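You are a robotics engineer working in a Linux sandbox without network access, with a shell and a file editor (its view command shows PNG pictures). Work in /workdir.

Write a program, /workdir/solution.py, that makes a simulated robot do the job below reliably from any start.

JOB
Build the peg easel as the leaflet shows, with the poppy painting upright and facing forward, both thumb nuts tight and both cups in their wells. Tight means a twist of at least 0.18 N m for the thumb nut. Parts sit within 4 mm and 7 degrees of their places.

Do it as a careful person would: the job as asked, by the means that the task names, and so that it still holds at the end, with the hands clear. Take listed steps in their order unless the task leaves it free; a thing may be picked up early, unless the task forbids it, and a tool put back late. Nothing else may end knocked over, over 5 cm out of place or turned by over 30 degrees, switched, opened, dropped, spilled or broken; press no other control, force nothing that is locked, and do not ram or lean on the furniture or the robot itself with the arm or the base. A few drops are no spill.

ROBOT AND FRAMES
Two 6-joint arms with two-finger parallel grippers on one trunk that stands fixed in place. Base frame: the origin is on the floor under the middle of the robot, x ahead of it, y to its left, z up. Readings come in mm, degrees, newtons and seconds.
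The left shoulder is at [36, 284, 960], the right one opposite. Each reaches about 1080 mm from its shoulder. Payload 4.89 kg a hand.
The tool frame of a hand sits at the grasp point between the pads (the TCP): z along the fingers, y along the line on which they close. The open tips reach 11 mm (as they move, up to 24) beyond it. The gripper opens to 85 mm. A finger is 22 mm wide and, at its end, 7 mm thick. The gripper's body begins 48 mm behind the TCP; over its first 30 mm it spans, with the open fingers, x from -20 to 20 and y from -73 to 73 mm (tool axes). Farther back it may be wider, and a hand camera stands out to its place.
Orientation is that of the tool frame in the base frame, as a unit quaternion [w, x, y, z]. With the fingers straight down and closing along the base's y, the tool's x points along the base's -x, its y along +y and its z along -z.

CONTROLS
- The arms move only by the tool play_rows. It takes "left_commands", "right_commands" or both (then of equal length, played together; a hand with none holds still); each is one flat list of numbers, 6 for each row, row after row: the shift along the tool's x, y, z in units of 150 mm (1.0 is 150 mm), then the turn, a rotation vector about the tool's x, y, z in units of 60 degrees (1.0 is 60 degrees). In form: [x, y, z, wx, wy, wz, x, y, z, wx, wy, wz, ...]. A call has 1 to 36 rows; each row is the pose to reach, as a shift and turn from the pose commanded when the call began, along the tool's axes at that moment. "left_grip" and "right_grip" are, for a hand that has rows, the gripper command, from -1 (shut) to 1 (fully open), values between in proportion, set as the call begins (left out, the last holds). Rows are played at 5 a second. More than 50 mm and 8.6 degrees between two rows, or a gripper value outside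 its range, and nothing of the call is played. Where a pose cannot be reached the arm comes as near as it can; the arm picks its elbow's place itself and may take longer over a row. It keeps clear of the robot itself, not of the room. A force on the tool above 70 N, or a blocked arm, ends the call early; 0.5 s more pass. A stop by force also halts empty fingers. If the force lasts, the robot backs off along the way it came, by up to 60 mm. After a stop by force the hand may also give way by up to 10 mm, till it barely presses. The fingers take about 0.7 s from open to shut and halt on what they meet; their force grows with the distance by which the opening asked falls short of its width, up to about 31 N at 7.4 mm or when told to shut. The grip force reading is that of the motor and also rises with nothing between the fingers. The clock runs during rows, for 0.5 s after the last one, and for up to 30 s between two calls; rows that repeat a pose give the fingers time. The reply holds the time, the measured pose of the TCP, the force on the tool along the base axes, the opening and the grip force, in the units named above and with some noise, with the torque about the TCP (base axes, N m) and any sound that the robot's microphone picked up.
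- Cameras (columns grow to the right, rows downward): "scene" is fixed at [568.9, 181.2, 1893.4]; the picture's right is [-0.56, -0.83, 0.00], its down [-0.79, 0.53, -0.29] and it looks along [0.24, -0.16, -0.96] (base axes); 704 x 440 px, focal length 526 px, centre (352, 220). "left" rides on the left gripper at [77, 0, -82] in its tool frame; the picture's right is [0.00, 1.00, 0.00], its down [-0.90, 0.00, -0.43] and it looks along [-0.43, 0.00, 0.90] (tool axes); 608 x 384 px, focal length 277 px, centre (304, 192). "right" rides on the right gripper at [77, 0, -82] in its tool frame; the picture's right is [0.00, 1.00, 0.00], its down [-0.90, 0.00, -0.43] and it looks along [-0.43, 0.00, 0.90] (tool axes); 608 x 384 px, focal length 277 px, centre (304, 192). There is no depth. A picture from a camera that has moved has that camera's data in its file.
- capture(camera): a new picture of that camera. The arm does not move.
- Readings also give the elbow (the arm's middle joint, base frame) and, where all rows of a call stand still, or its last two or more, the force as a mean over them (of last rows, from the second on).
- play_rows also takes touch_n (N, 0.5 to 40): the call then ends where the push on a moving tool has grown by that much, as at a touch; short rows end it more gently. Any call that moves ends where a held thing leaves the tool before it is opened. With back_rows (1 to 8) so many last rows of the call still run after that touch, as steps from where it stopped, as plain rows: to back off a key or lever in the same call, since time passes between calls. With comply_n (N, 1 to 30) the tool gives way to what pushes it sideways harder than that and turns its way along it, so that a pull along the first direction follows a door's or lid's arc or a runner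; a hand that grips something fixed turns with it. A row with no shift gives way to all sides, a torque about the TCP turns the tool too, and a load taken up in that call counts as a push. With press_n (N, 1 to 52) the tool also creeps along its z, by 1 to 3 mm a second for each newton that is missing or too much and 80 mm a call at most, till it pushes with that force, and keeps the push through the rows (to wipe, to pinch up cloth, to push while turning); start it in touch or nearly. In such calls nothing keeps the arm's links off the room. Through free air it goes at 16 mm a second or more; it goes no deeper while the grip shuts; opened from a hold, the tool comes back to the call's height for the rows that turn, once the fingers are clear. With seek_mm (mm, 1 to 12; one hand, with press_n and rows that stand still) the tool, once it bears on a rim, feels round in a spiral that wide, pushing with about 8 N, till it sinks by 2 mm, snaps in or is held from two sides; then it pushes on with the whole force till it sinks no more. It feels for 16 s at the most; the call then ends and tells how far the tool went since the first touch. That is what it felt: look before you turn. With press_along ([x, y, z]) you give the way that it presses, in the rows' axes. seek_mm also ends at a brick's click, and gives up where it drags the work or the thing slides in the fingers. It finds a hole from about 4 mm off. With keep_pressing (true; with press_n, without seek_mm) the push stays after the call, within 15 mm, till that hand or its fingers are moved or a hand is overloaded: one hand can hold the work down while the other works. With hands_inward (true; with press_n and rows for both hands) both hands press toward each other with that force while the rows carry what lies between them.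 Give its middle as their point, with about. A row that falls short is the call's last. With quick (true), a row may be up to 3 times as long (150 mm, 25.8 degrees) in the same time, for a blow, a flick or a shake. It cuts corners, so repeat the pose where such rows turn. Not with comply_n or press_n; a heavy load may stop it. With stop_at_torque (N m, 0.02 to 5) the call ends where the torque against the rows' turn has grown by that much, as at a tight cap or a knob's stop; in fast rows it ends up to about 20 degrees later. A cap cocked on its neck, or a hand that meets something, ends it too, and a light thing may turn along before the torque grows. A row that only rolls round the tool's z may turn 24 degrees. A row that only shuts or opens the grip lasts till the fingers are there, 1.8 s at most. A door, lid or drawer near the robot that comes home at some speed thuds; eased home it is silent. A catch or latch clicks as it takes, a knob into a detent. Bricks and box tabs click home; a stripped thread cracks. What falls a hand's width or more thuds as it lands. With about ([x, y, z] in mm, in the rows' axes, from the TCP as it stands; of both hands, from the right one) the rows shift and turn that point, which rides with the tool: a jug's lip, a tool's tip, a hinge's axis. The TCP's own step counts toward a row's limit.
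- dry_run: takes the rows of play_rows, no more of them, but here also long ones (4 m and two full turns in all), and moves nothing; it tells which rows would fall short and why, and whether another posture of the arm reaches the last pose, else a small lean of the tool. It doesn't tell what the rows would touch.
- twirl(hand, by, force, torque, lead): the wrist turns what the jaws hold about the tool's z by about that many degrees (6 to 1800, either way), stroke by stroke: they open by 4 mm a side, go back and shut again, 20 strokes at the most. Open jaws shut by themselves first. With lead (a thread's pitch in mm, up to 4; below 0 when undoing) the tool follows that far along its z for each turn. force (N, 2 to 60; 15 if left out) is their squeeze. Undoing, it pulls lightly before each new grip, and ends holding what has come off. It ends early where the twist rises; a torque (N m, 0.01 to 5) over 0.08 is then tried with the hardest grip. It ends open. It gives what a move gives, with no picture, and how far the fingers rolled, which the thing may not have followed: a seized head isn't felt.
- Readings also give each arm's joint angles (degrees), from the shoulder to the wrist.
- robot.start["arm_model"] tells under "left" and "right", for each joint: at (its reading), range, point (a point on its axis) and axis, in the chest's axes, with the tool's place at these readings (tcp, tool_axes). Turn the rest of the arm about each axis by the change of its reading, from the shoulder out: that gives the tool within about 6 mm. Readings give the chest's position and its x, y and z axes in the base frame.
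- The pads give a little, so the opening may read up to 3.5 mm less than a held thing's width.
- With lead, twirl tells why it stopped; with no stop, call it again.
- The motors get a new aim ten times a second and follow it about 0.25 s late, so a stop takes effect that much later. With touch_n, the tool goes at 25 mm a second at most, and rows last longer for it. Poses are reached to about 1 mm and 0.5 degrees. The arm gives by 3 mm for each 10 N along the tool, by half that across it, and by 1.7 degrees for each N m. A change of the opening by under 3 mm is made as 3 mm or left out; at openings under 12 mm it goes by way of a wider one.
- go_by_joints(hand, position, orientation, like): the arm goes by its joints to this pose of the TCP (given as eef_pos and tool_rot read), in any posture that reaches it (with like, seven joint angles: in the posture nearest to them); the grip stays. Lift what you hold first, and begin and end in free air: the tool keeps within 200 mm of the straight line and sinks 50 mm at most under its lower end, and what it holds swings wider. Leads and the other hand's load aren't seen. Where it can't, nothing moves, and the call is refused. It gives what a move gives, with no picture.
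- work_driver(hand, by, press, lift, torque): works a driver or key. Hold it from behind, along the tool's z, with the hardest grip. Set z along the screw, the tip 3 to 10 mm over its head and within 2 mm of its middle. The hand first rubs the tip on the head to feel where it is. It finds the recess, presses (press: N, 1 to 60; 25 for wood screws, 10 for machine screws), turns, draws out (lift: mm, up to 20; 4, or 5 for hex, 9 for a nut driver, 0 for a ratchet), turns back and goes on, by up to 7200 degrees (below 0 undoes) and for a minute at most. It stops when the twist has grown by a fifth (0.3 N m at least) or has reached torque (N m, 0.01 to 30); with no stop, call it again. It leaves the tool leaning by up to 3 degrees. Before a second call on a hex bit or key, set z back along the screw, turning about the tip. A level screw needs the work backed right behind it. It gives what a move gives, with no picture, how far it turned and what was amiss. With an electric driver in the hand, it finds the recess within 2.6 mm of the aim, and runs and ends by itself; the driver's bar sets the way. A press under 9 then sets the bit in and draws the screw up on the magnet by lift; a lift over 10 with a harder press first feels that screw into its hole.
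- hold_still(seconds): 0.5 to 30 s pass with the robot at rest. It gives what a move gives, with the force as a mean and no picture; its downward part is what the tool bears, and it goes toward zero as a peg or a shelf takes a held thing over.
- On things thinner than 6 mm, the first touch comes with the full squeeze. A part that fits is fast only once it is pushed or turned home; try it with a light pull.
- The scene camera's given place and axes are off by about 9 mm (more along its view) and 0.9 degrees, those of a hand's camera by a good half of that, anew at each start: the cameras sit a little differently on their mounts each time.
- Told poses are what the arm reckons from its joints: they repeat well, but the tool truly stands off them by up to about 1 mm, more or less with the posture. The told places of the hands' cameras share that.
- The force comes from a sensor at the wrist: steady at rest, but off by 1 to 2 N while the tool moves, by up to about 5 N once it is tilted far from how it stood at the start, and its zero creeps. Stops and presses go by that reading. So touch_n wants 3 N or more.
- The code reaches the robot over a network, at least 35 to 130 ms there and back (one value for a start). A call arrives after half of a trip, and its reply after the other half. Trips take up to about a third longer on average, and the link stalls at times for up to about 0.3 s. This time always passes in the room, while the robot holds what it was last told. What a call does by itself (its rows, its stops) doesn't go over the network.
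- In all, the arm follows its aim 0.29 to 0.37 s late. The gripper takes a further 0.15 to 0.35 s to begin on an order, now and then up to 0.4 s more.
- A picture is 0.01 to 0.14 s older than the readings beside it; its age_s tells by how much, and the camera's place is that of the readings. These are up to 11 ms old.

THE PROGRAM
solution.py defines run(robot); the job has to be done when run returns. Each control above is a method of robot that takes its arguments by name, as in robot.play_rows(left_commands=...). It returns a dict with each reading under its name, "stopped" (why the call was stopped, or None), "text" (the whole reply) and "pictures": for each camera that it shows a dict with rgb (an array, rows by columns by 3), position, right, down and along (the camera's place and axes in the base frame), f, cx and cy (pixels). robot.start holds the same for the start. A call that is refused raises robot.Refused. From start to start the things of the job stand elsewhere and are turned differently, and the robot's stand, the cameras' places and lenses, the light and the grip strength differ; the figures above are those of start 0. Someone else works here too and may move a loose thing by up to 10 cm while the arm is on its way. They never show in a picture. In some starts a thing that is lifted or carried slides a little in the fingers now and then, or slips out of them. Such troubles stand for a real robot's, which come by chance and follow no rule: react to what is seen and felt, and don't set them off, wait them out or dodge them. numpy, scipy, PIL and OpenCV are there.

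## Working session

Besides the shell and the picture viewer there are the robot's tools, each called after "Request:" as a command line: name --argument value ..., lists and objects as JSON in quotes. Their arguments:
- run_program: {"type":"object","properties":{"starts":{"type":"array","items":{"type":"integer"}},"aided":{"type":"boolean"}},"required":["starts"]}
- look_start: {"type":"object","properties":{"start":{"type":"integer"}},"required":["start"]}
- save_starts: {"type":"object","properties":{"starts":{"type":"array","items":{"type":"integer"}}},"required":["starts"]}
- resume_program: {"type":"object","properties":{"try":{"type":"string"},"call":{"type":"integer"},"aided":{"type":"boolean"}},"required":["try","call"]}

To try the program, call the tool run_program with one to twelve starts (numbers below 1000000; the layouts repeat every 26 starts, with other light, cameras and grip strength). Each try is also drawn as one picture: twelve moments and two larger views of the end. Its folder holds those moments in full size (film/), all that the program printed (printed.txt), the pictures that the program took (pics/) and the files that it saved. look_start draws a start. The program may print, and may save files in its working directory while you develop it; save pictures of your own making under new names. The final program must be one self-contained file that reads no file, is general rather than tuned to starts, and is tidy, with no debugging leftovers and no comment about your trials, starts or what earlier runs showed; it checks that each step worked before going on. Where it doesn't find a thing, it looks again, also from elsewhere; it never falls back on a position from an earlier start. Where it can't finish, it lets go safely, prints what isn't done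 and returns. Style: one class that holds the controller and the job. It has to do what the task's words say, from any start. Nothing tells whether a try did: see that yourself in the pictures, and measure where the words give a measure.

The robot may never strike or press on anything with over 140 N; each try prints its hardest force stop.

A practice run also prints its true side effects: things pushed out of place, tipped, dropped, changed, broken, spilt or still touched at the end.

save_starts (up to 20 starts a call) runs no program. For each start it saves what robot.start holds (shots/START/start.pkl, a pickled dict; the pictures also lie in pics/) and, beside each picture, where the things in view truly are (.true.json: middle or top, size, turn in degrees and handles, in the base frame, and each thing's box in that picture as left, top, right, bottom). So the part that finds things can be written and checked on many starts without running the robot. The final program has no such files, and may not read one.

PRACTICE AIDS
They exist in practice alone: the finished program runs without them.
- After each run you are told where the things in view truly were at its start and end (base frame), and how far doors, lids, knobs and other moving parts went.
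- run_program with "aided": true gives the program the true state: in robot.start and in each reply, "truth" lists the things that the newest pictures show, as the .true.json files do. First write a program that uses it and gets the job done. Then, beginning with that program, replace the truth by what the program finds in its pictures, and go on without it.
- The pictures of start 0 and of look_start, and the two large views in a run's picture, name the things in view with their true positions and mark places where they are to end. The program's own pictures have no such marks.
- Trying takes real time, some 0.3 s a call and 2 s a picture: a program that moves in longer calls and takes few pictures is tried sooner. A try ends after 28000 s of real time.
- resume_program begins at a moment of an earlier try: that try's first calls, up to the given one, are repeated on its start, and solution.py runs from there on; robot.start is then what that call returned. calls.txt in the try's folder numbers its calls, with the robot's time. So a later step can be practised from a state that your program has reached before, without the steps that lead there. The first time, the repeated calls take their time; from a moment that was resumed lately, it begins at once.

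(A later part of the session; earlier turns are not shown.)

```bash
cd /workdir; cat src/30_see.py src/40_find.py
```

```text
    # ------------------------------------------------------------ pictures and edge fitting

    def capture(self, side):
        """A picture of a hand's camera; the hand's aim is set to where the camera's place says it is."""
        shot = self.call("capture", camera=side)["pictures"][side]
        told, other = frame(shot["position"], shot["along"], shot["down"]), OTHER[side]
        self.aim[side] = told @ inverse(LENS)
        return Record(side=side, rgb=np.asarray(shot["rgb"]), f=shot["f"], gap=self.gap(side), layers={},
                      centre=np.array([shot["cx"], shot["cy"]]) - 0.5, told=told, error=EYE, tools=dict(self.aim),
                      other=self.body(other, self.aim[other], self.gap(other)))

    def lens(self, picture):
        return picture.told @ self.mount[picture.side] @ picture.error

    def layer(self, picture, name):
        """A picture prepared for one purpose: edges of some colour, or the mask of the fingers."""
        if name not in picture.layers:
            if name == "fingers":
                mask = finger_mask(picture.gap, LENS @ self.mount[picture.side], picture)
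                image = cv2.dilate(mask, np.ones((7, 7), np.uint8))
            else:
                image = cv2.GaussianBlur(np.float32(picture.rgb), (0, 0), 0.7)
                r, g, b = cv2.split(image + 4)
                if name == "red":
                    image = np.clip(13 * (r - 2 * g + b) / (r + g + b) - 0.75, 0, 1)
                elif name == "brass":
                    glare = (g > 0.955 * r) & (r > 0.93 * g) & (g > 190) & (b < 0.9 * g)
                    image = np.maximum(np.clip(10 * (g - b) / (g + b) - 2.2, 0, 1) * (r > 0.9 * g), glare)
                elif name in ("wood", "board"):
                    image = r + g - 1.6 * b
                elif name == "metal":
                    r, g, b = cv2.split(np.log(cv2.GaussianBlur(image, (0, 0), 1.0) + 8))
                    pink, warm = (r + b) / 2 - g, r - b
                    table = min(np.percentile(np.r_[0, pink[(warm < 0.15) & (g > 4.6)]], 25), -0.04)
                    image = np.float32(np.clip(60 * (pink - table - 0.022), 0, 1) * np.clip(12 * (0.24 - warm), 0, 1))
                elif name == "rim":
                    image = np.maximum(b - cv2.GaussianBlur(b, (0, 0), 1.6), 0)
                elif name == "canvas":
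                    image = b
            picture.layers[name] = image
        return picture.layers[name]

    def pose_in(self, picture, thing):
        for side, held in self.held.items():
            if held is thing:
                return picture.tools[side] @ thing.grip
        return self.where(thing)

    def unblocked(self, eye, points, balls, poses):
        """Which points can be seen from eye past an arm's balls and past things, given as pairs of model and pose."""
        rays = points - eye
        balls = balls[(balls[:, 3] > 3) & (length(balls[:, :3] - eye) - balls[:, 3] < length(rays).max(initial=0))]
        along = np.clip(rays @ (balls[:, :3] - eye).T / (rays ** 2).sum(1)[:, None], 0, 1)
        free = (length(eye + along[..., None] * rays[:, None] - balls[:, :3]) > balls[:, 3] + 1).all(1)
        for model, pose in poses:
            middle = carry(pose, model.middle) - eye
            along = np.clip(rays @ middle / (rays ** 2).sum(1), 0, 1)
            if model is not BOARD and (length(along[:, None] * rays - middle) < model.radius).any():
                for place, half, is_rod in model.solids:
                    free &= ~hidden(points, eye, pose @ place, half, is_rod)
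        return free

    def in_sight(self, picture, points, without=None, border=4):
        """Which points the picture shows, hidden neither by an arm nor by a thing other than without."""
        lens = self.lens(picture)
        pixels, depth = project(picture, lens, points)
        size = np.array(picture.rgb.shape[1::-1])
        seen = (depth > 25) & (depth < 650) & ((pixels > border) & (pixels < size - 1 - border)).all(-1)
        u, v = np.int32(np.clip(pixels, 0, size - 1) + 0.5).T
        seen &= self.layer(picture, "fingers")[v, u] == 0
        if seen.any():
            poses = [(t.model, self.pose_in(picture, t)) for t in self.things if t is not without]
            seen[seen] = self.unblocked(lens[:3, 3], points[seen], picture.other, poses)
        return seen

    def match(self, picture, thing, reach, slack=0):
        """The edges of the picture within reach pixels of a thing's outline, shifted as a whole by up to slack."""
        pose, lens, model = self.pose_in(picture, thing), self.lens(picture), thing.model
        points, tangents, out, kinds = outline(model, carry(inverse(pose), lens[:3, 3]), picture.f)
        world = carry(pose, points)
        is_floor = (kinds == 0) & (model is CUP and 2 in kinds)
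        seen = self.in_sight(picture, world + 20 * is_floor[:, None] * unit(lens[:3, 3] - world), thing)
        if seen.sum() < 5:
            return None
        points, world, kinds = points[seen], world[seen], kinds[seen]
        pixels = project(picture, lens, world)[0]
        along = unit(project(picture, lens, carry(pose, points + tangents[seen]))[0] - pixels)
        normals = along[:, ::-1] * [1, -1]
        outward = project(picture, lens, carry(pose, points + out[seen]))[0] - pixels
        normals *= np.where((outward * normals).sum(1) < 0, -1, 1)[:, None]
        steps = np.arange(-reach - slack - 2, reach + slack + 2.1, 0.5)
        spots = pixels[:, None] + steps[:, None] * normals[:, None]

        def slope(name):
            profile = sum(sample(self.layer(picture, name), spots + k * along[:, None]) for k in (-0.8, 0.8))
            return (profile[:, :-2] - profile[:, 2:]) / 2

        colours = slope("colours")
        strength = length(colours)
        if model.colour == "wood":
            strength *= np.where((colours @ [1, 1, -1.6] < 0) & (kinds[:, None] > 0), 0.4, 1)
        elif model.colour in ("red", "brass"):
            tinted = np.clip(cv2.blur(slope(model.colour), (7, 1)) * 8, 0.3, 2)
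            strength *= np.choose(kinds[:, None], [1, tinted, colours.sum(2) > 0])
        shiny = model is CUP and pose[2, 2] > 0.6 and 2 in kinds
        if shiny:
            strength = np.where(kinds[:, None] == 2, 2 * sample(self.layer(picture, "rim"), spots)[:, 1:-1], strength)
        steps, rows = steps[1:-1], np.arange(len(points))
        centres = np.zeros(len(points))
        if slack:
            shifts = np.indices((2 * slack + 1,) * 2).reshape(2, -1).T - slack
            shifts = shifts[length(shifts) <= slack]
            soft = cv2.blur(np.float32(strength / (strength + 20)), (5, 1))
            votes = soft[rows, np.int32(np.round((shifts @ normals.T - steps[0]) * 2))].mean(1)
            centres = normals @ shifts[np.argmax(votes * (1 - 0.1 * length(shifts) / slack))]
        inner = strength[:, 1:-1]
        peaks = (inner >= strength[:, :-2]) & (inner > strength[:, 2:])
        best = 1 + np.argmax(peaks * inner * np.exp(-((steps[1:-1] - centres[:, None]) / reach) ** 2), axis=1)
        before, top, after = (strength[rows, best + k] for k in (-1, 0, 1))
        offsets = steps[best] + np.clip(0.25 * (after - before) / np.maximum(2 * top - before - after, 1e-3), -1, 1)
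        found = peaks[rows, best - 1] & (top > 6) & (np.abs(offsets - centres) < reach + 0.5)
        worth = np.choose(kinds, [0.4, 0.1, 1.0] if shiny else [0.4, 0.5, 0.7] if model is CUP else [0.5, 1.0, 2.5])
        raised = (world[:, 2] > self.table.height + BOARD_THICKNESS + 3) | (model is BOARD)
        return Record(picture=picture, thing=thing, points=points, normals=normals, offsets=offsets,
                      pixels=pixels + offsets[:, None] * normals, weights=found * np.minimum(top / 18, 1),
                      worth=worth * np.where(raised, 1, 0.3))

    def unknown(self, owner, key, spread, pivot=EYE):
        """An unknown of a fit: the pose owner[key] may be off by about spread (mm, degrees) in the axes of pivot."""
        return Record(owner=owner, key=key, spread=np.array(spread, float), pivot=pivot, start=owner[key],
                      x=np.zeros(6), thing=None)

    def freedom(self, thing, spread, pivot=None):
        """The unknown for a thing's grip, seat or pose, as it is held, mounted or loose."""
        if self.is_held(thing):
            key, middle = "grip", shift(z=12)
        elif thing.seat is not None:
            key, middle = "seat", thing.seat
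        else:
            key, middle = "pose", shift(*carry(thing.pose, thing.model.middle))
        unknown = self.unknown(vars(thing), key, spread, middle if pivot is None else pivot)
        unknown.thing = thing
        return unknown

    def residuals(self, match, unknowns):
        """Pixel errors of matched edges and their slopes over the unknowns."""
        picture, thing = match.picture, match.thing
        pose, lens = self.pose_in(picture, thing), self.lens(picture)
        world = carry(pose, match.points)
        pixels, depth = project(picture, lens, world)
        errors = ((pixels - match.pixels) * match.normals).sum(1)
        inward = -((pixels - picture.centre) * match.normals).sum(1)
        push = np.c_[match.normals * picture.f, inward] / depth[:, None] @ lens[:3, :3].T
        slopes = np.zeros((len(errors), 6 * len(unknowns)))
        for k, unknown in enumerate(unknowns):
            if unknown.owner is vars(picture) or unknown.key == picture.side:
                sign, pivot = -1, lens
            elif unknown.thing is thing:
                sign, pivot = 1, pose @ inverse(getattr(thing, unknown.key)) @ unknown.pivot @ shift(*unknown.x[:3])
            elif unknown.thing is not None and unknown.thing.model is BASE and thing.seat is not None:
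                sign, pivot = 1, unknown.pivot @ shift(*unknown.x[:3])
            else:
                continue
            lever = np.radians(np.cross(world - pivot[:3, 3], push))
            slopes[:, 6 * k:6 * k + 6] = sign * np.c_[push @ pivot[:3, :3], lever @ pivot[:3, :3]]
        return errors, slopes

    def fit(self, pictures, unknowns, reaches=(5, 3, 2, 1.5), slack=0, also=()):
        """Adjusts the unknowns till the outlines of their things (and of also) lie on the pictures' edges."""
        things = [u.thing for u in unknowns if u.thing] + list(also)
        prior = np.concatenate([0.5 / u.spread for u in unknowns]) ** 2
        for stage, reach in enumerate(reaches):
            matches = [self.match(p, t, reach, 0 if stage else slack) for p in pictures for t in things]
            matches = [m for m in matches if m]
            if not matches:
                break
            trust = np.concatenate([m.weights for m in matches])
            for scale in (2 + slack * (not stage), 0.6, 0.35, 0.35):
                errors, slopes = (np.concatenate(p) for p in zip(*(self.residuals(m, unknowns) for m in matches)))
                weighted = slopes.T * trust / (1 + (errors / (scale * reach)) ** 2) ** 2
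                x = np.concatenate([u.x for u in unknowns])
                x -= np.linalg.solve(weighted @ slopes + np.diag(prior), weighted @ errors + prior * x)
                for unknown, part in zip(unknowns, x.reshape(-1, 6)):
                    unknown.x = part
                    step = unknown.pivot @ twist(part) @ inverse(unknown.pivot)
                    unknown.owner[unknown.key] = step @ unknown.start if unknown.thing else unknown.start @ step
        for side, thing in self.held.items():
            if thing:
                thing.pose = self.aim[side] @ thing.grip

    def agreement(self, pictures, thing, tolerance=1.0):
        """The share of a thing's outline that lies on edges of the pictures, and how many points tell."""
        hits, total = 0.0, 0.0
        for match in filter(None, (self.match(picture, thing, 2.5) for picture in pictures)):
            hits += (match.worth * match.weights * np.exp(-(match.offsets / (1.3 * tolerance)) ** 4)).sum()
            total += match.worth.sum()
        return hits / (total + 3), total

    # ------------------------------------------------------------ finding things

    def new_thing(self, model, pose):
        return Record(model=model, pose=pose, grip=None, seat=None)

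    def all_of(self, model):
        return [thing for thing in self.things if thing.model is model]

    def is_held(self, thing):
        return any(thing is held for held in self.held.values())

    def middle(self, thing):
        return carry(self.where(thing), thing.model.middle)

    def from_above(self, picture, name, grid, height):
        """A layer of a picture as seen from straight above at this height, and how well it is seen."""
        lens = self.lens(picture)
        points = np.dstack([*grid, np.full(grid[0].shape, height)])
        pixels, depth = project(picture, lens, points)
        size = np.array(picture.rgb.shape[1::-1])
        u, v = np.int32(np.clip(pixels, 0, size - 1)).transpose(2, 0, 1)
        known = (depth > 30) & ((pixels > 2) & (pixels < size - 3)).all(-1) & (self.layer(picture, "fingers")[v, u] == 0)
        weight = known * np.clip((lens[2, 3] - height) / length(points - lens[:3, 3]) - 0.45, 0, 0.4)
        return sample(cv2.GaussianBlur(self.layer(picture, name), (0, 0), 0.8), pixels), np.float32(weight)

    def grid(self, window, cell):
        (x0, y0), (x1, y1) = window
        return np.meshgrid(np.arange(x0, x1, cell), np.arange(y0, y1, cell), indexing="ij")

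    def slopes_from_above(self, pictures, colour, grid, height):
        """The mean direction of the edges at a height; doubled angles for colours of no fixed contrast."""
        total, weights = 0, 0.15
        for picture in pictures:
            image, weight = self.from_above(picture, colour, grid, height)
            slope = np.gradient(cv2.GaussianBlur(image, (0, 0), 0.7))
            slope = slope[0] + 1j * slope[1]
            slope /= np.abs(slope) + 10
            total = total + (slope ** 2 if colour == "canvas" else -slope) * weight
            weights = weights + weight
        return np.complex64(total / weights)

    def outline_guesses(self, model, rest, pictures, window, count):
        """Poses at which a model's outline from above suits the pictures."""
        cell = 3.0
        pad = int(model.radius / cell) + 3
        grid = self.grid(np.array(window) + [[-pad * cell], [pad * cell]], cell)
        points, _, out, kinds = outline(model, carry(inverse(rest), [0, 0, 9000]), 1e5)
        points, out = carry(rest, points), unit(out @ rest[:3, :3].T * [1, 1, 0])
        keep = (kinds > 0) & (length(out) > 0.5) & (points[:, 2] > 3)
        keep &= (kinds == 2) | (np.arange(len(kinds)) % 3 == 0)
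        spots, normals = (a[keep, 0] + 1j * a[keep, 1] for a in (points, out))
        floor = self.table.height + (0 if model is BASE or model is BOARD else 4)
        levels = floor + 8 * np.round(points[keep, 2] / 8 + 0.01)
        slopes = {level: self.slopes_from_above(pictures, model.colour, grid, level) for level in set(levels)}
        rows, columns = np.array(grid[0].shape) - 2 * pad
        power = 2 if model.colour == "canvas" else 1
        found = []
        for yaw in range(0, 360, 3):
            rotation = np.exp(1j * np.radians(yaw))
            score = np.zeros((rows, columns), np.complex64)
            for spot, normal, level in zip(spots * rotation / cell, (normals * rotation) ** -power, levels):
                i, j = round(spot.real) + pad, round(spot.imag) + pad
                score += slopes[level][i:i + rows, j:j + columns] * np.complex64(normal)
            score = np.ascontiguousarray(score.real)
            cells = np.argwhere(score >= cv2.dilate(score, np.ones((7, 7), np.uint8)))
            for i, j in cells[np.argsort(-score[tuple(cells.T)])[:4 * count]]:
                found.append((score[i, j], grid[0][i + pad, j + pad], grid[1][i + pad, j + pad], yaw))
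        chosen = []
        for _, x, y, yaw in sorted(found, reverse=True)[:60 * count]:
            pose = shift(x, y, floor) @ turn("z", yaw) @ rest
            same = [c for c in chosen if length(carry(c, model.middle) - carry(pose, model.middle)) < 15]
            if len(chosen) < count and len(same) < 3 and all(apart(pose, c)[1] > 50 for c in same):
                if not self.crowded(self.new_thing(model, pose)):
                    chosen.append(pose)
        return chosen

    def rays(self, pictures, thing):
        """Sight lines through a thing and its surroundings, with how much of the thing's colour each one shows."""
        model = thing.model
        disc = np.indices((27, 27, 1)).reshape(3, -1).T / 13 - [1, 1, 0]
        disc = disc[length(disc) <= 1] * (model.radius + 5)
        rows = [np.zeros((0, 8))]
        for view, picture in enumerate(pictures):
            lens, pose = self.lens(picture), self.pose_in(picture, thing)
            middle = carry(pose, model.middle)
            points = carry(frame(middle, middle - lens[:3, 3], lens[:3, 1]), disc)
            points = points[self.in_sight(picture, points, thing, border=1)]
            if len(points) > 40 and length(middle - lens[:3, 3]) < 460:
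                tints = sample(self.layer(picture, model.colour), project(picture, lens, points[None])[0])[0]
                since = self.where(thing) @ inverse(pose)
                rows.append(np.c_[carry(since, points), np.tile(np.r_[carry(since, lens[:3, 3]), view], (len(points), 1)),
                                  np.clip(tints, 0, 1)])
        rows = np.vstack(rows)
        return Record(points=rows[:, :3], eyes=rows[:, 3:6], views=rows[:, 6], tints=rows[:, 7])

    def covered(self, rays, model, pose):
        """Which sight lines would show the colour of a model at pose."""
        back = inverse(pose)
        ends, eyes = carry(back, 2 * rays.points - rays.eyes), carry(back, rays.eyes)
        if model is CUP:
            return gleaming(ends, eyes, back[:3, 2])
        return np.any([hidden(ends, eyes, place, half + 0.5, True) for place, half in model.rods], axis=0)

    def overlap(self, rays, model, pose):
        """How well the silhouettes of a model at pose and its colour cover each other, from 0 to 1."""
        covered = self.covered(rays, model, pose)
        return covered @ rays.tints / (np.maximum(covered, rays.tints).sum() + 10)

    def centred(self, rays, model, pose):
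        """The pose shifted so that the model's silhouettes are centred on the patches of its colour."""
        covered, stiffness, pull = self.covered(rays, model, pose), np.eye(3), np.zeros(3)
        for view in np.unique(rays.views):
            seen, meant = rays.tints * (rays.views == view), covered * (rays.views == view)
            if min(seen.sum(), meant.sum()) > 5:
                sight = unit(seen @ (rays.points - rays.eyes))
                across = seen.sum() * (np.eye(3) - np.outer(sight, sight))
                stiffness += across
                pull += across @ ((seen / seen.sum() - meant / meant.sum()) @ rays.points)
        return shift(*np.linalg.solve(stiffness, pull)) @ pose

    def spots(self, colour, pictures, window, count):
        """Points at which the pictures agree on a patch of a colour; on the easel they may lie at any height."""
        grid = self.grid(window, 3.0)
        on_easel = length(np.dstack(grid) - self.base.pose[:2, 3]) < 140
        tallest = self.cloud(self.base)[:, 2].max() + 20 if on_easel.any() else 0
        heights, votes = np.arange(self.table.height + 12, max(tallest, self.table.height + 60), 21), []
        for level, height in enumerate(heights):
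            views = [self.from_above(picture, colour, grid, height) for picture in pictures]
            vote = sum(image * weight for image, weight in views) / (0.2 + sum(weight for _, weight in views))
            votes.append((cv2.GaussianBlur(vote, (0, 0), 1.8) - cv2.GaussianBlur(vote, (0, 0), 9)) * (on_easel | (level < 3)))
        score = np.max(votes, axis=0)
        cells = np.argwhere((score >= cv2.dilate(score, np.ones((15, 15), np.uint8))) & (score > 0.05))
        return [np.array([grid[0][i, j], grid[1][i, j], heights[np.argmax([vote[i, j] for vote in votes])]])
                for i, j in cells[np.argsort(-score[tuple(cells.T)])[:count]]]

    def spot_guesses(self, model, pictures, window, count):
        """Poses at which a small coloured part covers spots of its colour."""
        axes = [turn("z", a) @ turn("y", b) for b, step in ((0, 360), (180, 360), (90, 20), (45, 30), (135, 45))
                for a in range(0, 360, step)]
        into, out, poses = shift(*model.middle), shift(*-model.middle), []
        for spot in self.spots(model.colour, pictures, window, count):
            start = shift(*spot) @ shift(z=-13 * (model is CUP)) @ out
            for _ in range(3):
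                rays = self.rays(pictures, self.new_thing(model, start))
                start = self.centred(rays, model, start)
            tries = [self.centred(rays, model, self.centred(rays, model, start @ into @ axis @ out)) for axis in axes]
            for pose in sorted(tries, key=lambda pose: -self.overlap(rays, model, pose))[:4 + 4 * (model is CUP)]:
                best = self.overlap(rays, model, pose)
                for size in np.linspace(1, 0.2, 60 if best > 0.3 else 0):
                    other = pose @ into @ twist(self.random.normal(size=6) * size * [1, 1, 1, 8, 8, 0]) @ out
                    share = self.overlap(rays, model, other)
                    if share > best:
                        best, pose = share, other
                if best > 0.3:
                    poses.append(pose)
        return poses

    def crowded(self, thing):
        """Whether a thing would lie inside another one."""
        points = carry(thing.pose, 0.8 * thing.model.cloud + 0.2 * thing.model.middle)
        others = [t for t in self.things if t is not thing and (t.model is BOARD) == (thing.model is BOARD)]
        if any(t.model is thing.model and length(self.middle(t) - self.middle(thing)) < 13 for t in others):
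            return True
        depth = np.min([distances(points, self.where(t) @ place, half, is_rod)
                        for t in others for place, half, is_rod in t.model.solids] + [np.ones(len(points))], axis=0)
        return (depth < 0).mean() > 0.3 or depth.min() < -6

    def colours_at(self, pictures, thing, points):
        """The colours of those points of a thing that the pictures show."""
        colours = [np.zeros((0, 3))]
        for picture in pictures:
            pose, lens = self.pose_in(picture, thing), self.lens(picture)
            world = carry(pose, points)
            seen = self.in_sight(picture, world, thing)
            seen &= ~np.any([hidden(points, carry(inverse(pose), lens[:3, 3]), *s) for s in thing.model.solids], axis=0)
            if seen.any():
                colours.append(sample(self.layer(picture, "colours"), project(picture, lens, world[None, seen])[0])[0])
        return np.vstack(colours)

    def likeness(self, pictures, thing):
        """How well the pictures bear out a thing's pose, from 0 to 1, by its edges and its colours."""
        model = thing.model
        share = self.agreement(pictures, thing)[0]
        if model is PAINTING:
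            front, back = (self.colours_at(pictures, thing, np.array(list(product(range(-75, 76, 15), [y], (22, 32)))))
                           @ [0, 1, -1.35] > 0 for y in (-8, 8))
            return share * (0.5 + front.sum() + (~back).sum()) / (1 + len(front) + len(back))
        if model.round and not (model is CUP and self.is_held(thing)):
            return 0.4 * share + 0.6 * self.overlap(self.rays(pictures, thing), model, self.where(thing))
        return share

    def settle(self, pictures, thing, rough=False):
        """Fits the pose of a thing that rests somewhere, and tells its likeness."""
        lean = 20 if thing.model.round else 0.05 if thing.model is BASE or thing.model is BOARD else 3
        rise, before = 0.5 if thing.model is BASE or thing.model is BOARD else 4, self.where(thing)
        self.fit(pictures, [self.freedom(thing, [6, 6, rise, lean, lean, max(lean, 4)])],
                 (5, 4, 3, 2, 1.5) if rough else (3, 2, 1.5), slack=5 if rough else 0)
        if thing.model.round and thing.seat is None:
            thing.pose = frame(thing.pose[:3, 3], thing.pose[:3, 2], before[:3, 1])
        return self.likeness(pictures, thing)

    def unstick(self, pictures, thing, likeness):
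        """Fits a thing again in case it has caught on the wrong edges: turned over if its ends look alike, and
        from poses nearby if it just falls short."""
        model, start, starts = thing.model, thing.pose, []
        if model is CUP or model is NUT:
            starts += [start @ shift(z=2 * model.middle[2] + extra) @ DOWN for extra in (0, 5)[:1 + (model is NUT)]]
        if 0.7 * model.enough < likeness < model.enough + 0.05:
            starts += [shift(*hop) @ start for hop in ring(5, 6)[0]]
        tries = [(likeness, 0, start)]
        for thing.pose in starts:
            tries.append((self.settle(pictures, thing), len(tries), thing.pose))
        likeness, _, thing.pose = max(tries)
        return likeness

    def search(self, model, pictures, window, rests, count=5):
        """Candidates for things of a model, with their likeness, the best first."""
        if model.round:
            poses = self.spot_guesses(model, pictures, window, count)
        else:
            poses = [pose for rest in rests for pose in self.outline_guesses(model, rest, pictures, window, count)]
        things = [self.new_thing(model, pose) for pose in poses]
        found = sorted(((self.settle(pictures, thing, rough=not model.round), thing) for thing in things), key=lambda f: -f[0])
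        found = [(self.unstick(pictures, thing, likeness) if rank < 3 or model.round and likeness > model.enough else likeness,
                  thing) for rank, (likeness, thing) in enumerate(found)]
        lowest = [carry(thing.pose, model.cloud)[:, 2].min() - self.table.height for _, thing in found]
        return sorted((f for f, low in zip(found, lowest) if low > -4), key=lambda f: -f[0])
```

```bash
cd /workdir; cat src/50_look.py src/60_plan.py
```

```text
    # ------------------------------------------------------------ looking

    def survey(self, jitter):
        """Pictures of the whole table from both hands."""
        views = [(800, 440, 330, -10, 8), (840, 280, 300, -80, 5), (830, 40, 320, -70, -12),
                 (810, 60, 320, 0, 0), (820, 90, 290, 100, 8), (800, 300, 320, 70, 12)]
        pictures = []
        for side, sign in SIDES.items():
            if self.held[side]:
                continue
            self.park_other(side)
            for view in views:
                x, y, distance, yaw, pitch = view + jitter * self.random.normal(size=5) * [30, 40, 15, 15, 5]
                pose = turn("z", yaw * sign) @ turn("y", pitch) @ DOWN
                pose = shift(*[x, y * sign, self.table.height] - carry(pose @ LENS, [0, -36, distance + 10])) @ pose
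                if self.route(side, pose) is not None:
                    self.travel(side, pose, gap=85)
                    pictures.append(self.capture(side))
        return pictures

    def calibrate(self, pictures, things, reaches, slack=0):
        """Fits how the cameras sit on the hands together with the poses of things."""
        unknowns = [self.unknown(self.mount, side, [5, 5, 6, 0.6, 0.6, 0.6]) for side in SIDES]
        for thing in things:
            flat = thing.model is BASE or thing.model is BOARD
            unknowns.append(self.freedom(thing, [10, 10, 0.05, 0.05, 0.05, 5] if flat else [3, 3, 2, 2, 2, 2]))
        self.fit(pictures, unknowns, reaches, slack)

    def take_stock(self):
        """Finds the table's edge and every part, looking again from other places for what is missing."""
        window, pictures = ((600, -560), (1060, 600)), []
        for attempt in range(3):
            pictures += self.survey(jitter=attempt > 0)
            for pose in self.outline_guesses(BASE, BASE.rests[0], pictures, window, 3) if not self.base else ():
                base, self.mount = self.new_thing(BASE, pose), {side: EYE for side in SIDES}
                self.calibrate(pictures, [base], (4, 4, 3, 2, 1.5, 1.5), slack=14)
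                if self.likeness(pictures, base) > BASE.enough:
                    self.base, self.things = base, [base]
                    break
            for model, count in STOCK if self.base else ():
                if len(self.all_of(model)) < count:
                    rests = model.rests if attempt or model is CUP else model.rests[:1]
                    for likeness, thing in self.search(model, pictures, window, rests, 3 + 2 * count):
                        if likeness > model.enough and len(self.all_of(model)) < count and not self.crowded(thing):
                            self.things.append(thing)
            missing = [model.name for model, count in STOCK if len(self.all_of(model)) < count]
            if not missing:
                break
        else:
            raise Setback("not found: " + ", ".join(missing))
        self.calibrate(pictures, [t for t in self.things if t.model.colour in ("wood", "board")], (2, 1.5))
        self.things.append(self.new_thing(RACK, self.all_of(PAINTING)[0].pose))
        boards = np.mean([board.pose[0, 3] for board in self.all_of(BOARD)])
        grid = self.grid(((boards - 290, -500), (boards - 165, 500)), 2.0)
        edges = self.slopes_from_above(pictures, "canvas", grid, self.table.height).real.mean(1)
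        self.table.near, self.table.far = grid[0][np.argmax(edges), 0], boards + 170

    def vantage(self, side, points, distance, slants, taken=(), without=None, coming=()):
        """A tool pose within easy reach that shows the points well, from another side than the eyes taken.

        It keeps clear of the poses that the other tool is coming to.
        """
        centre, other = points.mean(0), np.vstack([self.other_arm(side, pose) for pose in [None, *coming]])
        balls = self.body(OTHER[side], self.aim[OTHER[side]], self.gap(OTHER[side]))
        things = [(t.model, self.where(t)) for t in self.things if t is not without]
        rolls = np.array([turn("z", roll) for roll in range(0, 360, 30)])
        poses, costs = [], []
        for slant, azimuth in product({*slants, min(slants) - 15}, range(0, 360, 20)):
            ray = shift(*centre) @ turn("z", azimuth) @ turn("y", 180 - slant)
            alike = sum(max(0, 1 - angle(-ray[:3, 2], before - centre) / 60) for before in taken)
            for scale in (1, 1.25, 1.6):
                hid = 1 - self.unblocked(carry(ray, [0, 0, -scale * distance]), points, balls, things).mean()
                poses += list(ray @ rolls @ shift(0, 0.12 * scale * distance, -scale * distance) @ inverse(LENS))
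                costs += [5 * hid + 4 * alike + 3 * (scale - 1) + 0.7 * (slant not in slants)] * len(rolls)
        joints, spare = self.solve_joints(side, poses)
        effort = length((joints - self.solve_joints(side, self.aim[side])[0]) * [1, 1, 0.6, 0.6, 0.6, 0.3])
        order = [k for k in np.argsort(costs + effort / 100) if spare[k] > 10]
        clear = (poses[k] for k in order if self.free_room(side, poses[k], other, 85) > 14)
        return next((pose for pose in islice(clear, 6) if self.route(side, pose) is not None), None)

    def look_at(self, side, points, distance, count, slants=(20, 35), without=None):
        """Up to count pictures of the points from different sides."""
        pictures = []
        for _ in range(count):
            taken = [picture.told[:3, 3] for picture in pictures]
            pose = self.vantage(side, points, distance, slants, taken, without)
            if pose is None:
                self.park_other(side)
                pose = self.vantage(side, points, distance, slants, taken, without)
            if pose is not None:
                self.travel(side, pose, gap=85)
                pictures.append(self.capture(side))
        return pictures

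    def loose(self):
        return [t for t in self.things if t.seat is None and t.model.grasps and not self.is_held(t)]

    def is_gone(self, pictures, thing):
        """Whether the pictures show a thing's place well, and the thing is not there."""
        shown = sum(self.in_sight(p, carry(thing.pose, thing.model.cloud), thing).mean() for p in pictures
                    if length(p.told[:3, 3] - self.middle(thing)) < 380)
        if shown < 1.3 or self.likeness(pictures, thing) > 0.8 * thing.model.enough:
            return False
        before = thing.pose
        if self.settle(pictures, thing, rough=True) > thing.model.enough:
            return False
        thing.pose = before
        return True

    def lose(self, thing):
        """Books a thing as fallen to the table, to be looked for."""
        thing.pose, thing.seat = shift(*self.middle(thing)[:2], self.table.height) @ thing.model.rests[0], None
        self.lost.append(thing)

    def free_hand(self, thing):
        """The empty hand that is nearest to a thing."""
        return max((side for side in SIDES if not self.held[side]), key=lambda s: SIDES[s] * (self.middle(thing)[1] - 1))

    def find_again(self, thing):
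        """Looks for a thing that is not where it was: first around that place, then all over the table."""
        model, centre = thing.model, np.r_[self.middle(thing)[:2], self.table.height + 10]
        family = self.family(thing)
        side = self.free_hand(thing)
        around = centre + np.vstack([ring(70, 8)[0], ring(130, 8)[0]])
        pictures = []
        for reach in (150, 1000, 1000):
            if reach < 1000:
                pictures += self.look_at(side, around, 330 if len(family) == 1 else 470, 3, (10, 25), thing)
            else:
                pictures += self.survey(jitter=len(pictures) > 3)
            window = np.clip([centre[:2] - reach, centre[:2] + reach], [self.table.near, -620], [self.table.far + 90, 620])
            everything, self.things = self.things, [t for t in self.things if not any(t is f for f in family)]
            found = [t for likeness, t in self.search(model, pictures, window, model.rests)
                     if likeness > model.enough and not self.crowded(t)]
            self.things = everything
            if found:
                thing.pose = found[0].pose
                return
        raise Setback(f"the {model.name} cannot be found")

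    def inspect(self, thing, side):
        """Measures a loose thing from close by, and follows up whatever is seen to have been moved."""
        model = thing.model
        for _ in range(3):
            pictures = self.look_at(side, carry(thing.pose, model.cloud[::3]), 165 + 0.7 * model.radius,
                                    3 if model.round else 2, without=thing)
            others = [t for t in self.loose() if t is not thing and self.is_gone(pictures, t)]
            best = self.unstick(pictures, thing, self.settle(pictures, thing, rough=True))
            if model.round and best < 0.8:
                window = self.middle(thing)[:2] + [[-30, -30], [30, 30]]
                everything, self.things = self.things, [t for t in self.things if t is not thing]
                for likeness, other in self.search(model, pictures, window, model.rests, 2):
                    if likeness > best and not self.crowded(other):
                        best, thing.pose = likeness, other.pose
                self.things = everything
            for other in others + [thing] * int(best < model.enough):
                self.find_again(other)
            if best >= model.enough and not others:
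                return pictures
        raise Setback(f"the {model.name} cannot be made out")

    # ------------------------------------------------------------ choosing grasps

    def strain(self, side, poses, gap, without=(), brush=0.0):
        """The cost of the tool passing through poses: low with room and reach to spare, infinite without.

        After setbacks the costs are shaken, so that another way gets its turn.
        """
        joints, spare = self.solve_joints(side, poses)
        if spare.min() < 3 or np.abs(np.diff(joints, axis=0)).max() > 60:
            return np.inf
        least = 40.0
        for pose in poses:
            balls = self.body(side, pose, gap)
            balls[:, 3] += 4 * (balls[:, 3] > 12) + 6 * (balls[:, 3] > 44)
            least = min(least, self.room(balls, without, ground=6) + brush)
            if least < 1.2:
                return np.inf
        roll = np.abs(joints[:, 5]).max()
        return 8 / least + 20 / (spare.min() + 5) + roll / 400 + max(roll - 155, 0) / 8 + self.doubt * self.random.random()

    def pick_options(self, side, thing, pose):
        """For each grasp that can take the thing at pose: its cost, the thing's pose as a twin, and the opening."""
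        options, family = {}, self.family(thing)
        if thing.model.round and abs(pose[2, 2]) < 0.99:
            pose = frame(pose[:3, 3], pose[:3, 2], np.cross(UP, pose[:3, 2]))
        for index, grasp in enumerate(thing.model.grasps):
            tools = [(pose @ twin, pose @ twin @ grasp.pose) for twin in thing.model.twins]
            tools = [pair for pair in tools if pair[1][2, 2] < -0.5 and abs(pair[1][2, 1]) < 0.8]
            for place, tool in tools:
                path = [tool, tool @ shift(z=-20), tool @ shift(z=-60), shift(z=40) @ tool]
                for margin, brush, extra in ((14, 0, 0), (7, 0, 1), (6, 2.5, 6)):
                    cost = extra + 2 * (1 + tool[2, 2]) + 2 * abs(tool[2, 1]) + grasp.cost
                    if cost < options.get(index, [np.inf])[0]:
                        cost += self.strain(side, path, grasp.width + margin, family[:1], brush)
                        if cost < options.get(index, [np.inf])[0]:
                            options[index] = (cost, place, grasp.width + margin)
        return options

    def seat_of(self, task, twin, height=0.0):
        """A part's pose on the base, height mm short of its seat, as the uprights that take it really stand."""
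        pose = shift(*-height * task.way) @ task.seat @ twin
        hosts = [t for t in self.all_of(UPRIGHT) if t.seat is not None and np.sign(t.seat[0, 3]) in task.hosts]
        if not hosts:
            return pose
        top = UPRIGHT.cloud[UPRIGHT.cloud[:, 2] > 170]
        meant, real = (np.vstack([carry(getattr(t, key), top) for t in hosts]) for key in ("meant", "seat"))
        rotation = Rotation.align_vectors(real - real.mean(0), meant - meant.mean(0))[0]
        return shift(*real.mean(0)) @ spin(rotation.as_rotvec(degrees=True)) @ shift(*-meant.mean(0)) @ pose

    def approach(self, task, twin, grip, height):
        """The tool pose that holds a part height mm short of its seat."""
        return self.base.pose @ self.seat_of(task, twin, height) @ inverse(grip)

    def stop_short(self, task, grip, width):
        """How far from its seat a part comes to a stop: a nut at its thread, a peg where the fingertips would touch."""
        if task.model is not PEG:
            return THREAD_LENGTH * (task.model is NUT)
        corners = carry(inverse(grip), [[x, 0, tip(width)] for x in (-11, 11)])
        return max(0.0, 2 - corners[:, 2].min())

    def seat_option(self, side, thing, task, grip, width):
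        """The cost of mounting a part that is held with this grip, and the twin of its seat that is easiest."""
        short = self.stop_short(task, grip, width)
        heights = np.linspace(short * (task.model is PEG), task.entry + 25, 3 + int(task.entry / 40))
        best = (np.inf, None)
        if short > 13 or task.model is NUT and angle(grip[:3, 2], -UP) > 8:
            return best
        for twin in task.model.twins:
            path = [self.approach(task, twin, grip, height) for height in heights]
            if path[0][2, 2] < 0.1:
                cost = self.strain(side, [path[0] @ shift(z=-45)] + path, width + 10, [thing])
                best = min(best, (cost, twin), key=lambda option: option[0])
        return best

    def seat_costs(self, thing, task):
        return {side: [self.seat_option(side, thing, task, inverse(grasp.pose), grasp.width)[0]
                       for grasp in thing.model.grasps] for side in SIDES}

    def choose(self, thing, pose, follow_costs):
        """The cheapest way to take a thing at pose, given what each grasp costs afterwards; None if there is none."""
        plans = [Record(cost=cost + follow_costs[side][index], side=side, grasp=thing.model.grasps[index], pose=place,
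                        opening=opening)
                 for side in SIDES if min(follow_costs[side]) < np.inf
                 for index, (cost, place, opening) in self.pick_options(side, thing, pose).items()]
        return min((plan for plan in plans if plan.cost < np.inf), key=lambda plan: plan.cost, default=None)

    def free_places(self, thing, rest, toward):
        """Poses in which a thing would rest clear of everything else; roomy ones with y near toward come first."""
        model, places, boards = thing.model, [], self.all_of(BOARD)
        window = (self.table.near + 50, -495), (self.table.near + 300, 500)
        for (x, y), yaw in product(np.dstack(self.grid(window, 45)).reshape(-1, 2),
                                   range(0, 360, 360 if model.round and abs(rest[2, 2]) > 0.99 else 45)):
            pose = shift(x, y, self.table.height) @ turn("z", yaw) @ rest
            points = carry(pose, model.cloud[::2])
            over = np.min([np.max(np.abs(carry(inverse(b.pose), points)[:, :2]) - [150, 130], axis=1) for b in boards], 0)
            if points[:, 0].min() > self.table.near + 25 and (over.min() > 6 or over.max() < -12):
                lift = BOARD_THICKNESS * (over.max() < 0)
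                room = self.room_among(dots(points + lift * UP), [thing] + boards, 40)
                if room > 12:
                    remote = abs(x - self.table.near - 110) + 0.6 * abs(y - toward)
                    places.append((remote / 10 - room, len(places), shift(z=lift) @ pose))
        return [place[2] for place in sorted(places)]

    def choose_detour(self, thing, seat_costs):
        """A way to take a thing and a place to lay it that lead on to a grasp that can mount it; None if there is none."""
        model = thing.model
        now = {side: self.pick_options(side, thing, thing.pose) for side in SIDES}
        useful = {(side, k) for side in SIDES for k, cost in enumerate(seat_costs[side]) if cost < np.inf}
        stops = [Record(place=place, options=None) for rest in model.lays for toward in (thing.pose[1, 3], 0)
                 for place in self.free_places(thing, rest, toward)[:24]]
        for _ in range(3 * any(now.values())):
            further = set()
            for stop in stops:
                stop.options = stop.options or {side: self.pick_options(side, thing, stop.place) for side in SIDES}
                grasps = {(side, k) for side in SIDES for k in stop.options[side]}
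                if grasps & useful:
                    further |= grasps
                    shared = [(now[side][k][0] + stop.options[side][k][0], side, k) for side, k in grasps if k in now[side]]
                    if shared:
                        cost, side, k = min(shared)
                        return Record(cost=cost, side=side, grasp=model.grasps[k], pose=now[side][k][1],
                                      opening=now[side][k][2], place=stop.options[side][k][1])
            useful |= further
        return None

    def choose_carry(self, goal):
        """A hand, a grasp and a low way by which the base gets to goal; None if there is none."""
        base, plans = self.base, []
        family = self.family(base)
        points = carry(inverse(base.pose), self.cloud(base))
        rotation = untwist(inverse(base.pose) @ goal)[5]
        ways = []
        for yaw in (rotation, rotation - 360 * np.sign(rotation))[:1 + (abs(rotation) > 150)]:
            for lift, early in product((14, 28, 48), (1, 0.5, 2)):
                steps = np.linspace(0, 1, 6 + int(abs(yaw) / 8))
                way = [shift(*(goal - base.pose)[:3, 3] * t ** early + lift * UP) @ base.pose @ turn("z", yaw * t)
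                       for t in steps]
                if min(self.room(dots(carry(pose, points)), family) for pose in way) > 6:
                    ways.append(way + [goal])
                    break
        for side, way in product(SIDES, ways):
            for index, (cost, _, opening) in self.pick_options(side, base, base.pose).items():
                grasp = BASE.grasps[index]
                path = [pose @ grasp.pose for pose in way] + [goal @ grasp.pose @ shift(z=-60)]
                start, base.pose = base.pose, goal
                cost += self.strain(side, path[-3:], opening, family[:1])
                base.pose = start
                cost += self.strain(side, path, opening, family)
                plans.append(Record(cost=cost, side=side, grasp=grasp, pose=base.pose, opening=opening, way=way))
        return min((plan for plan in plans if plan.cost < np.inf), key=lambda plan: plan.cost, default=None)
```

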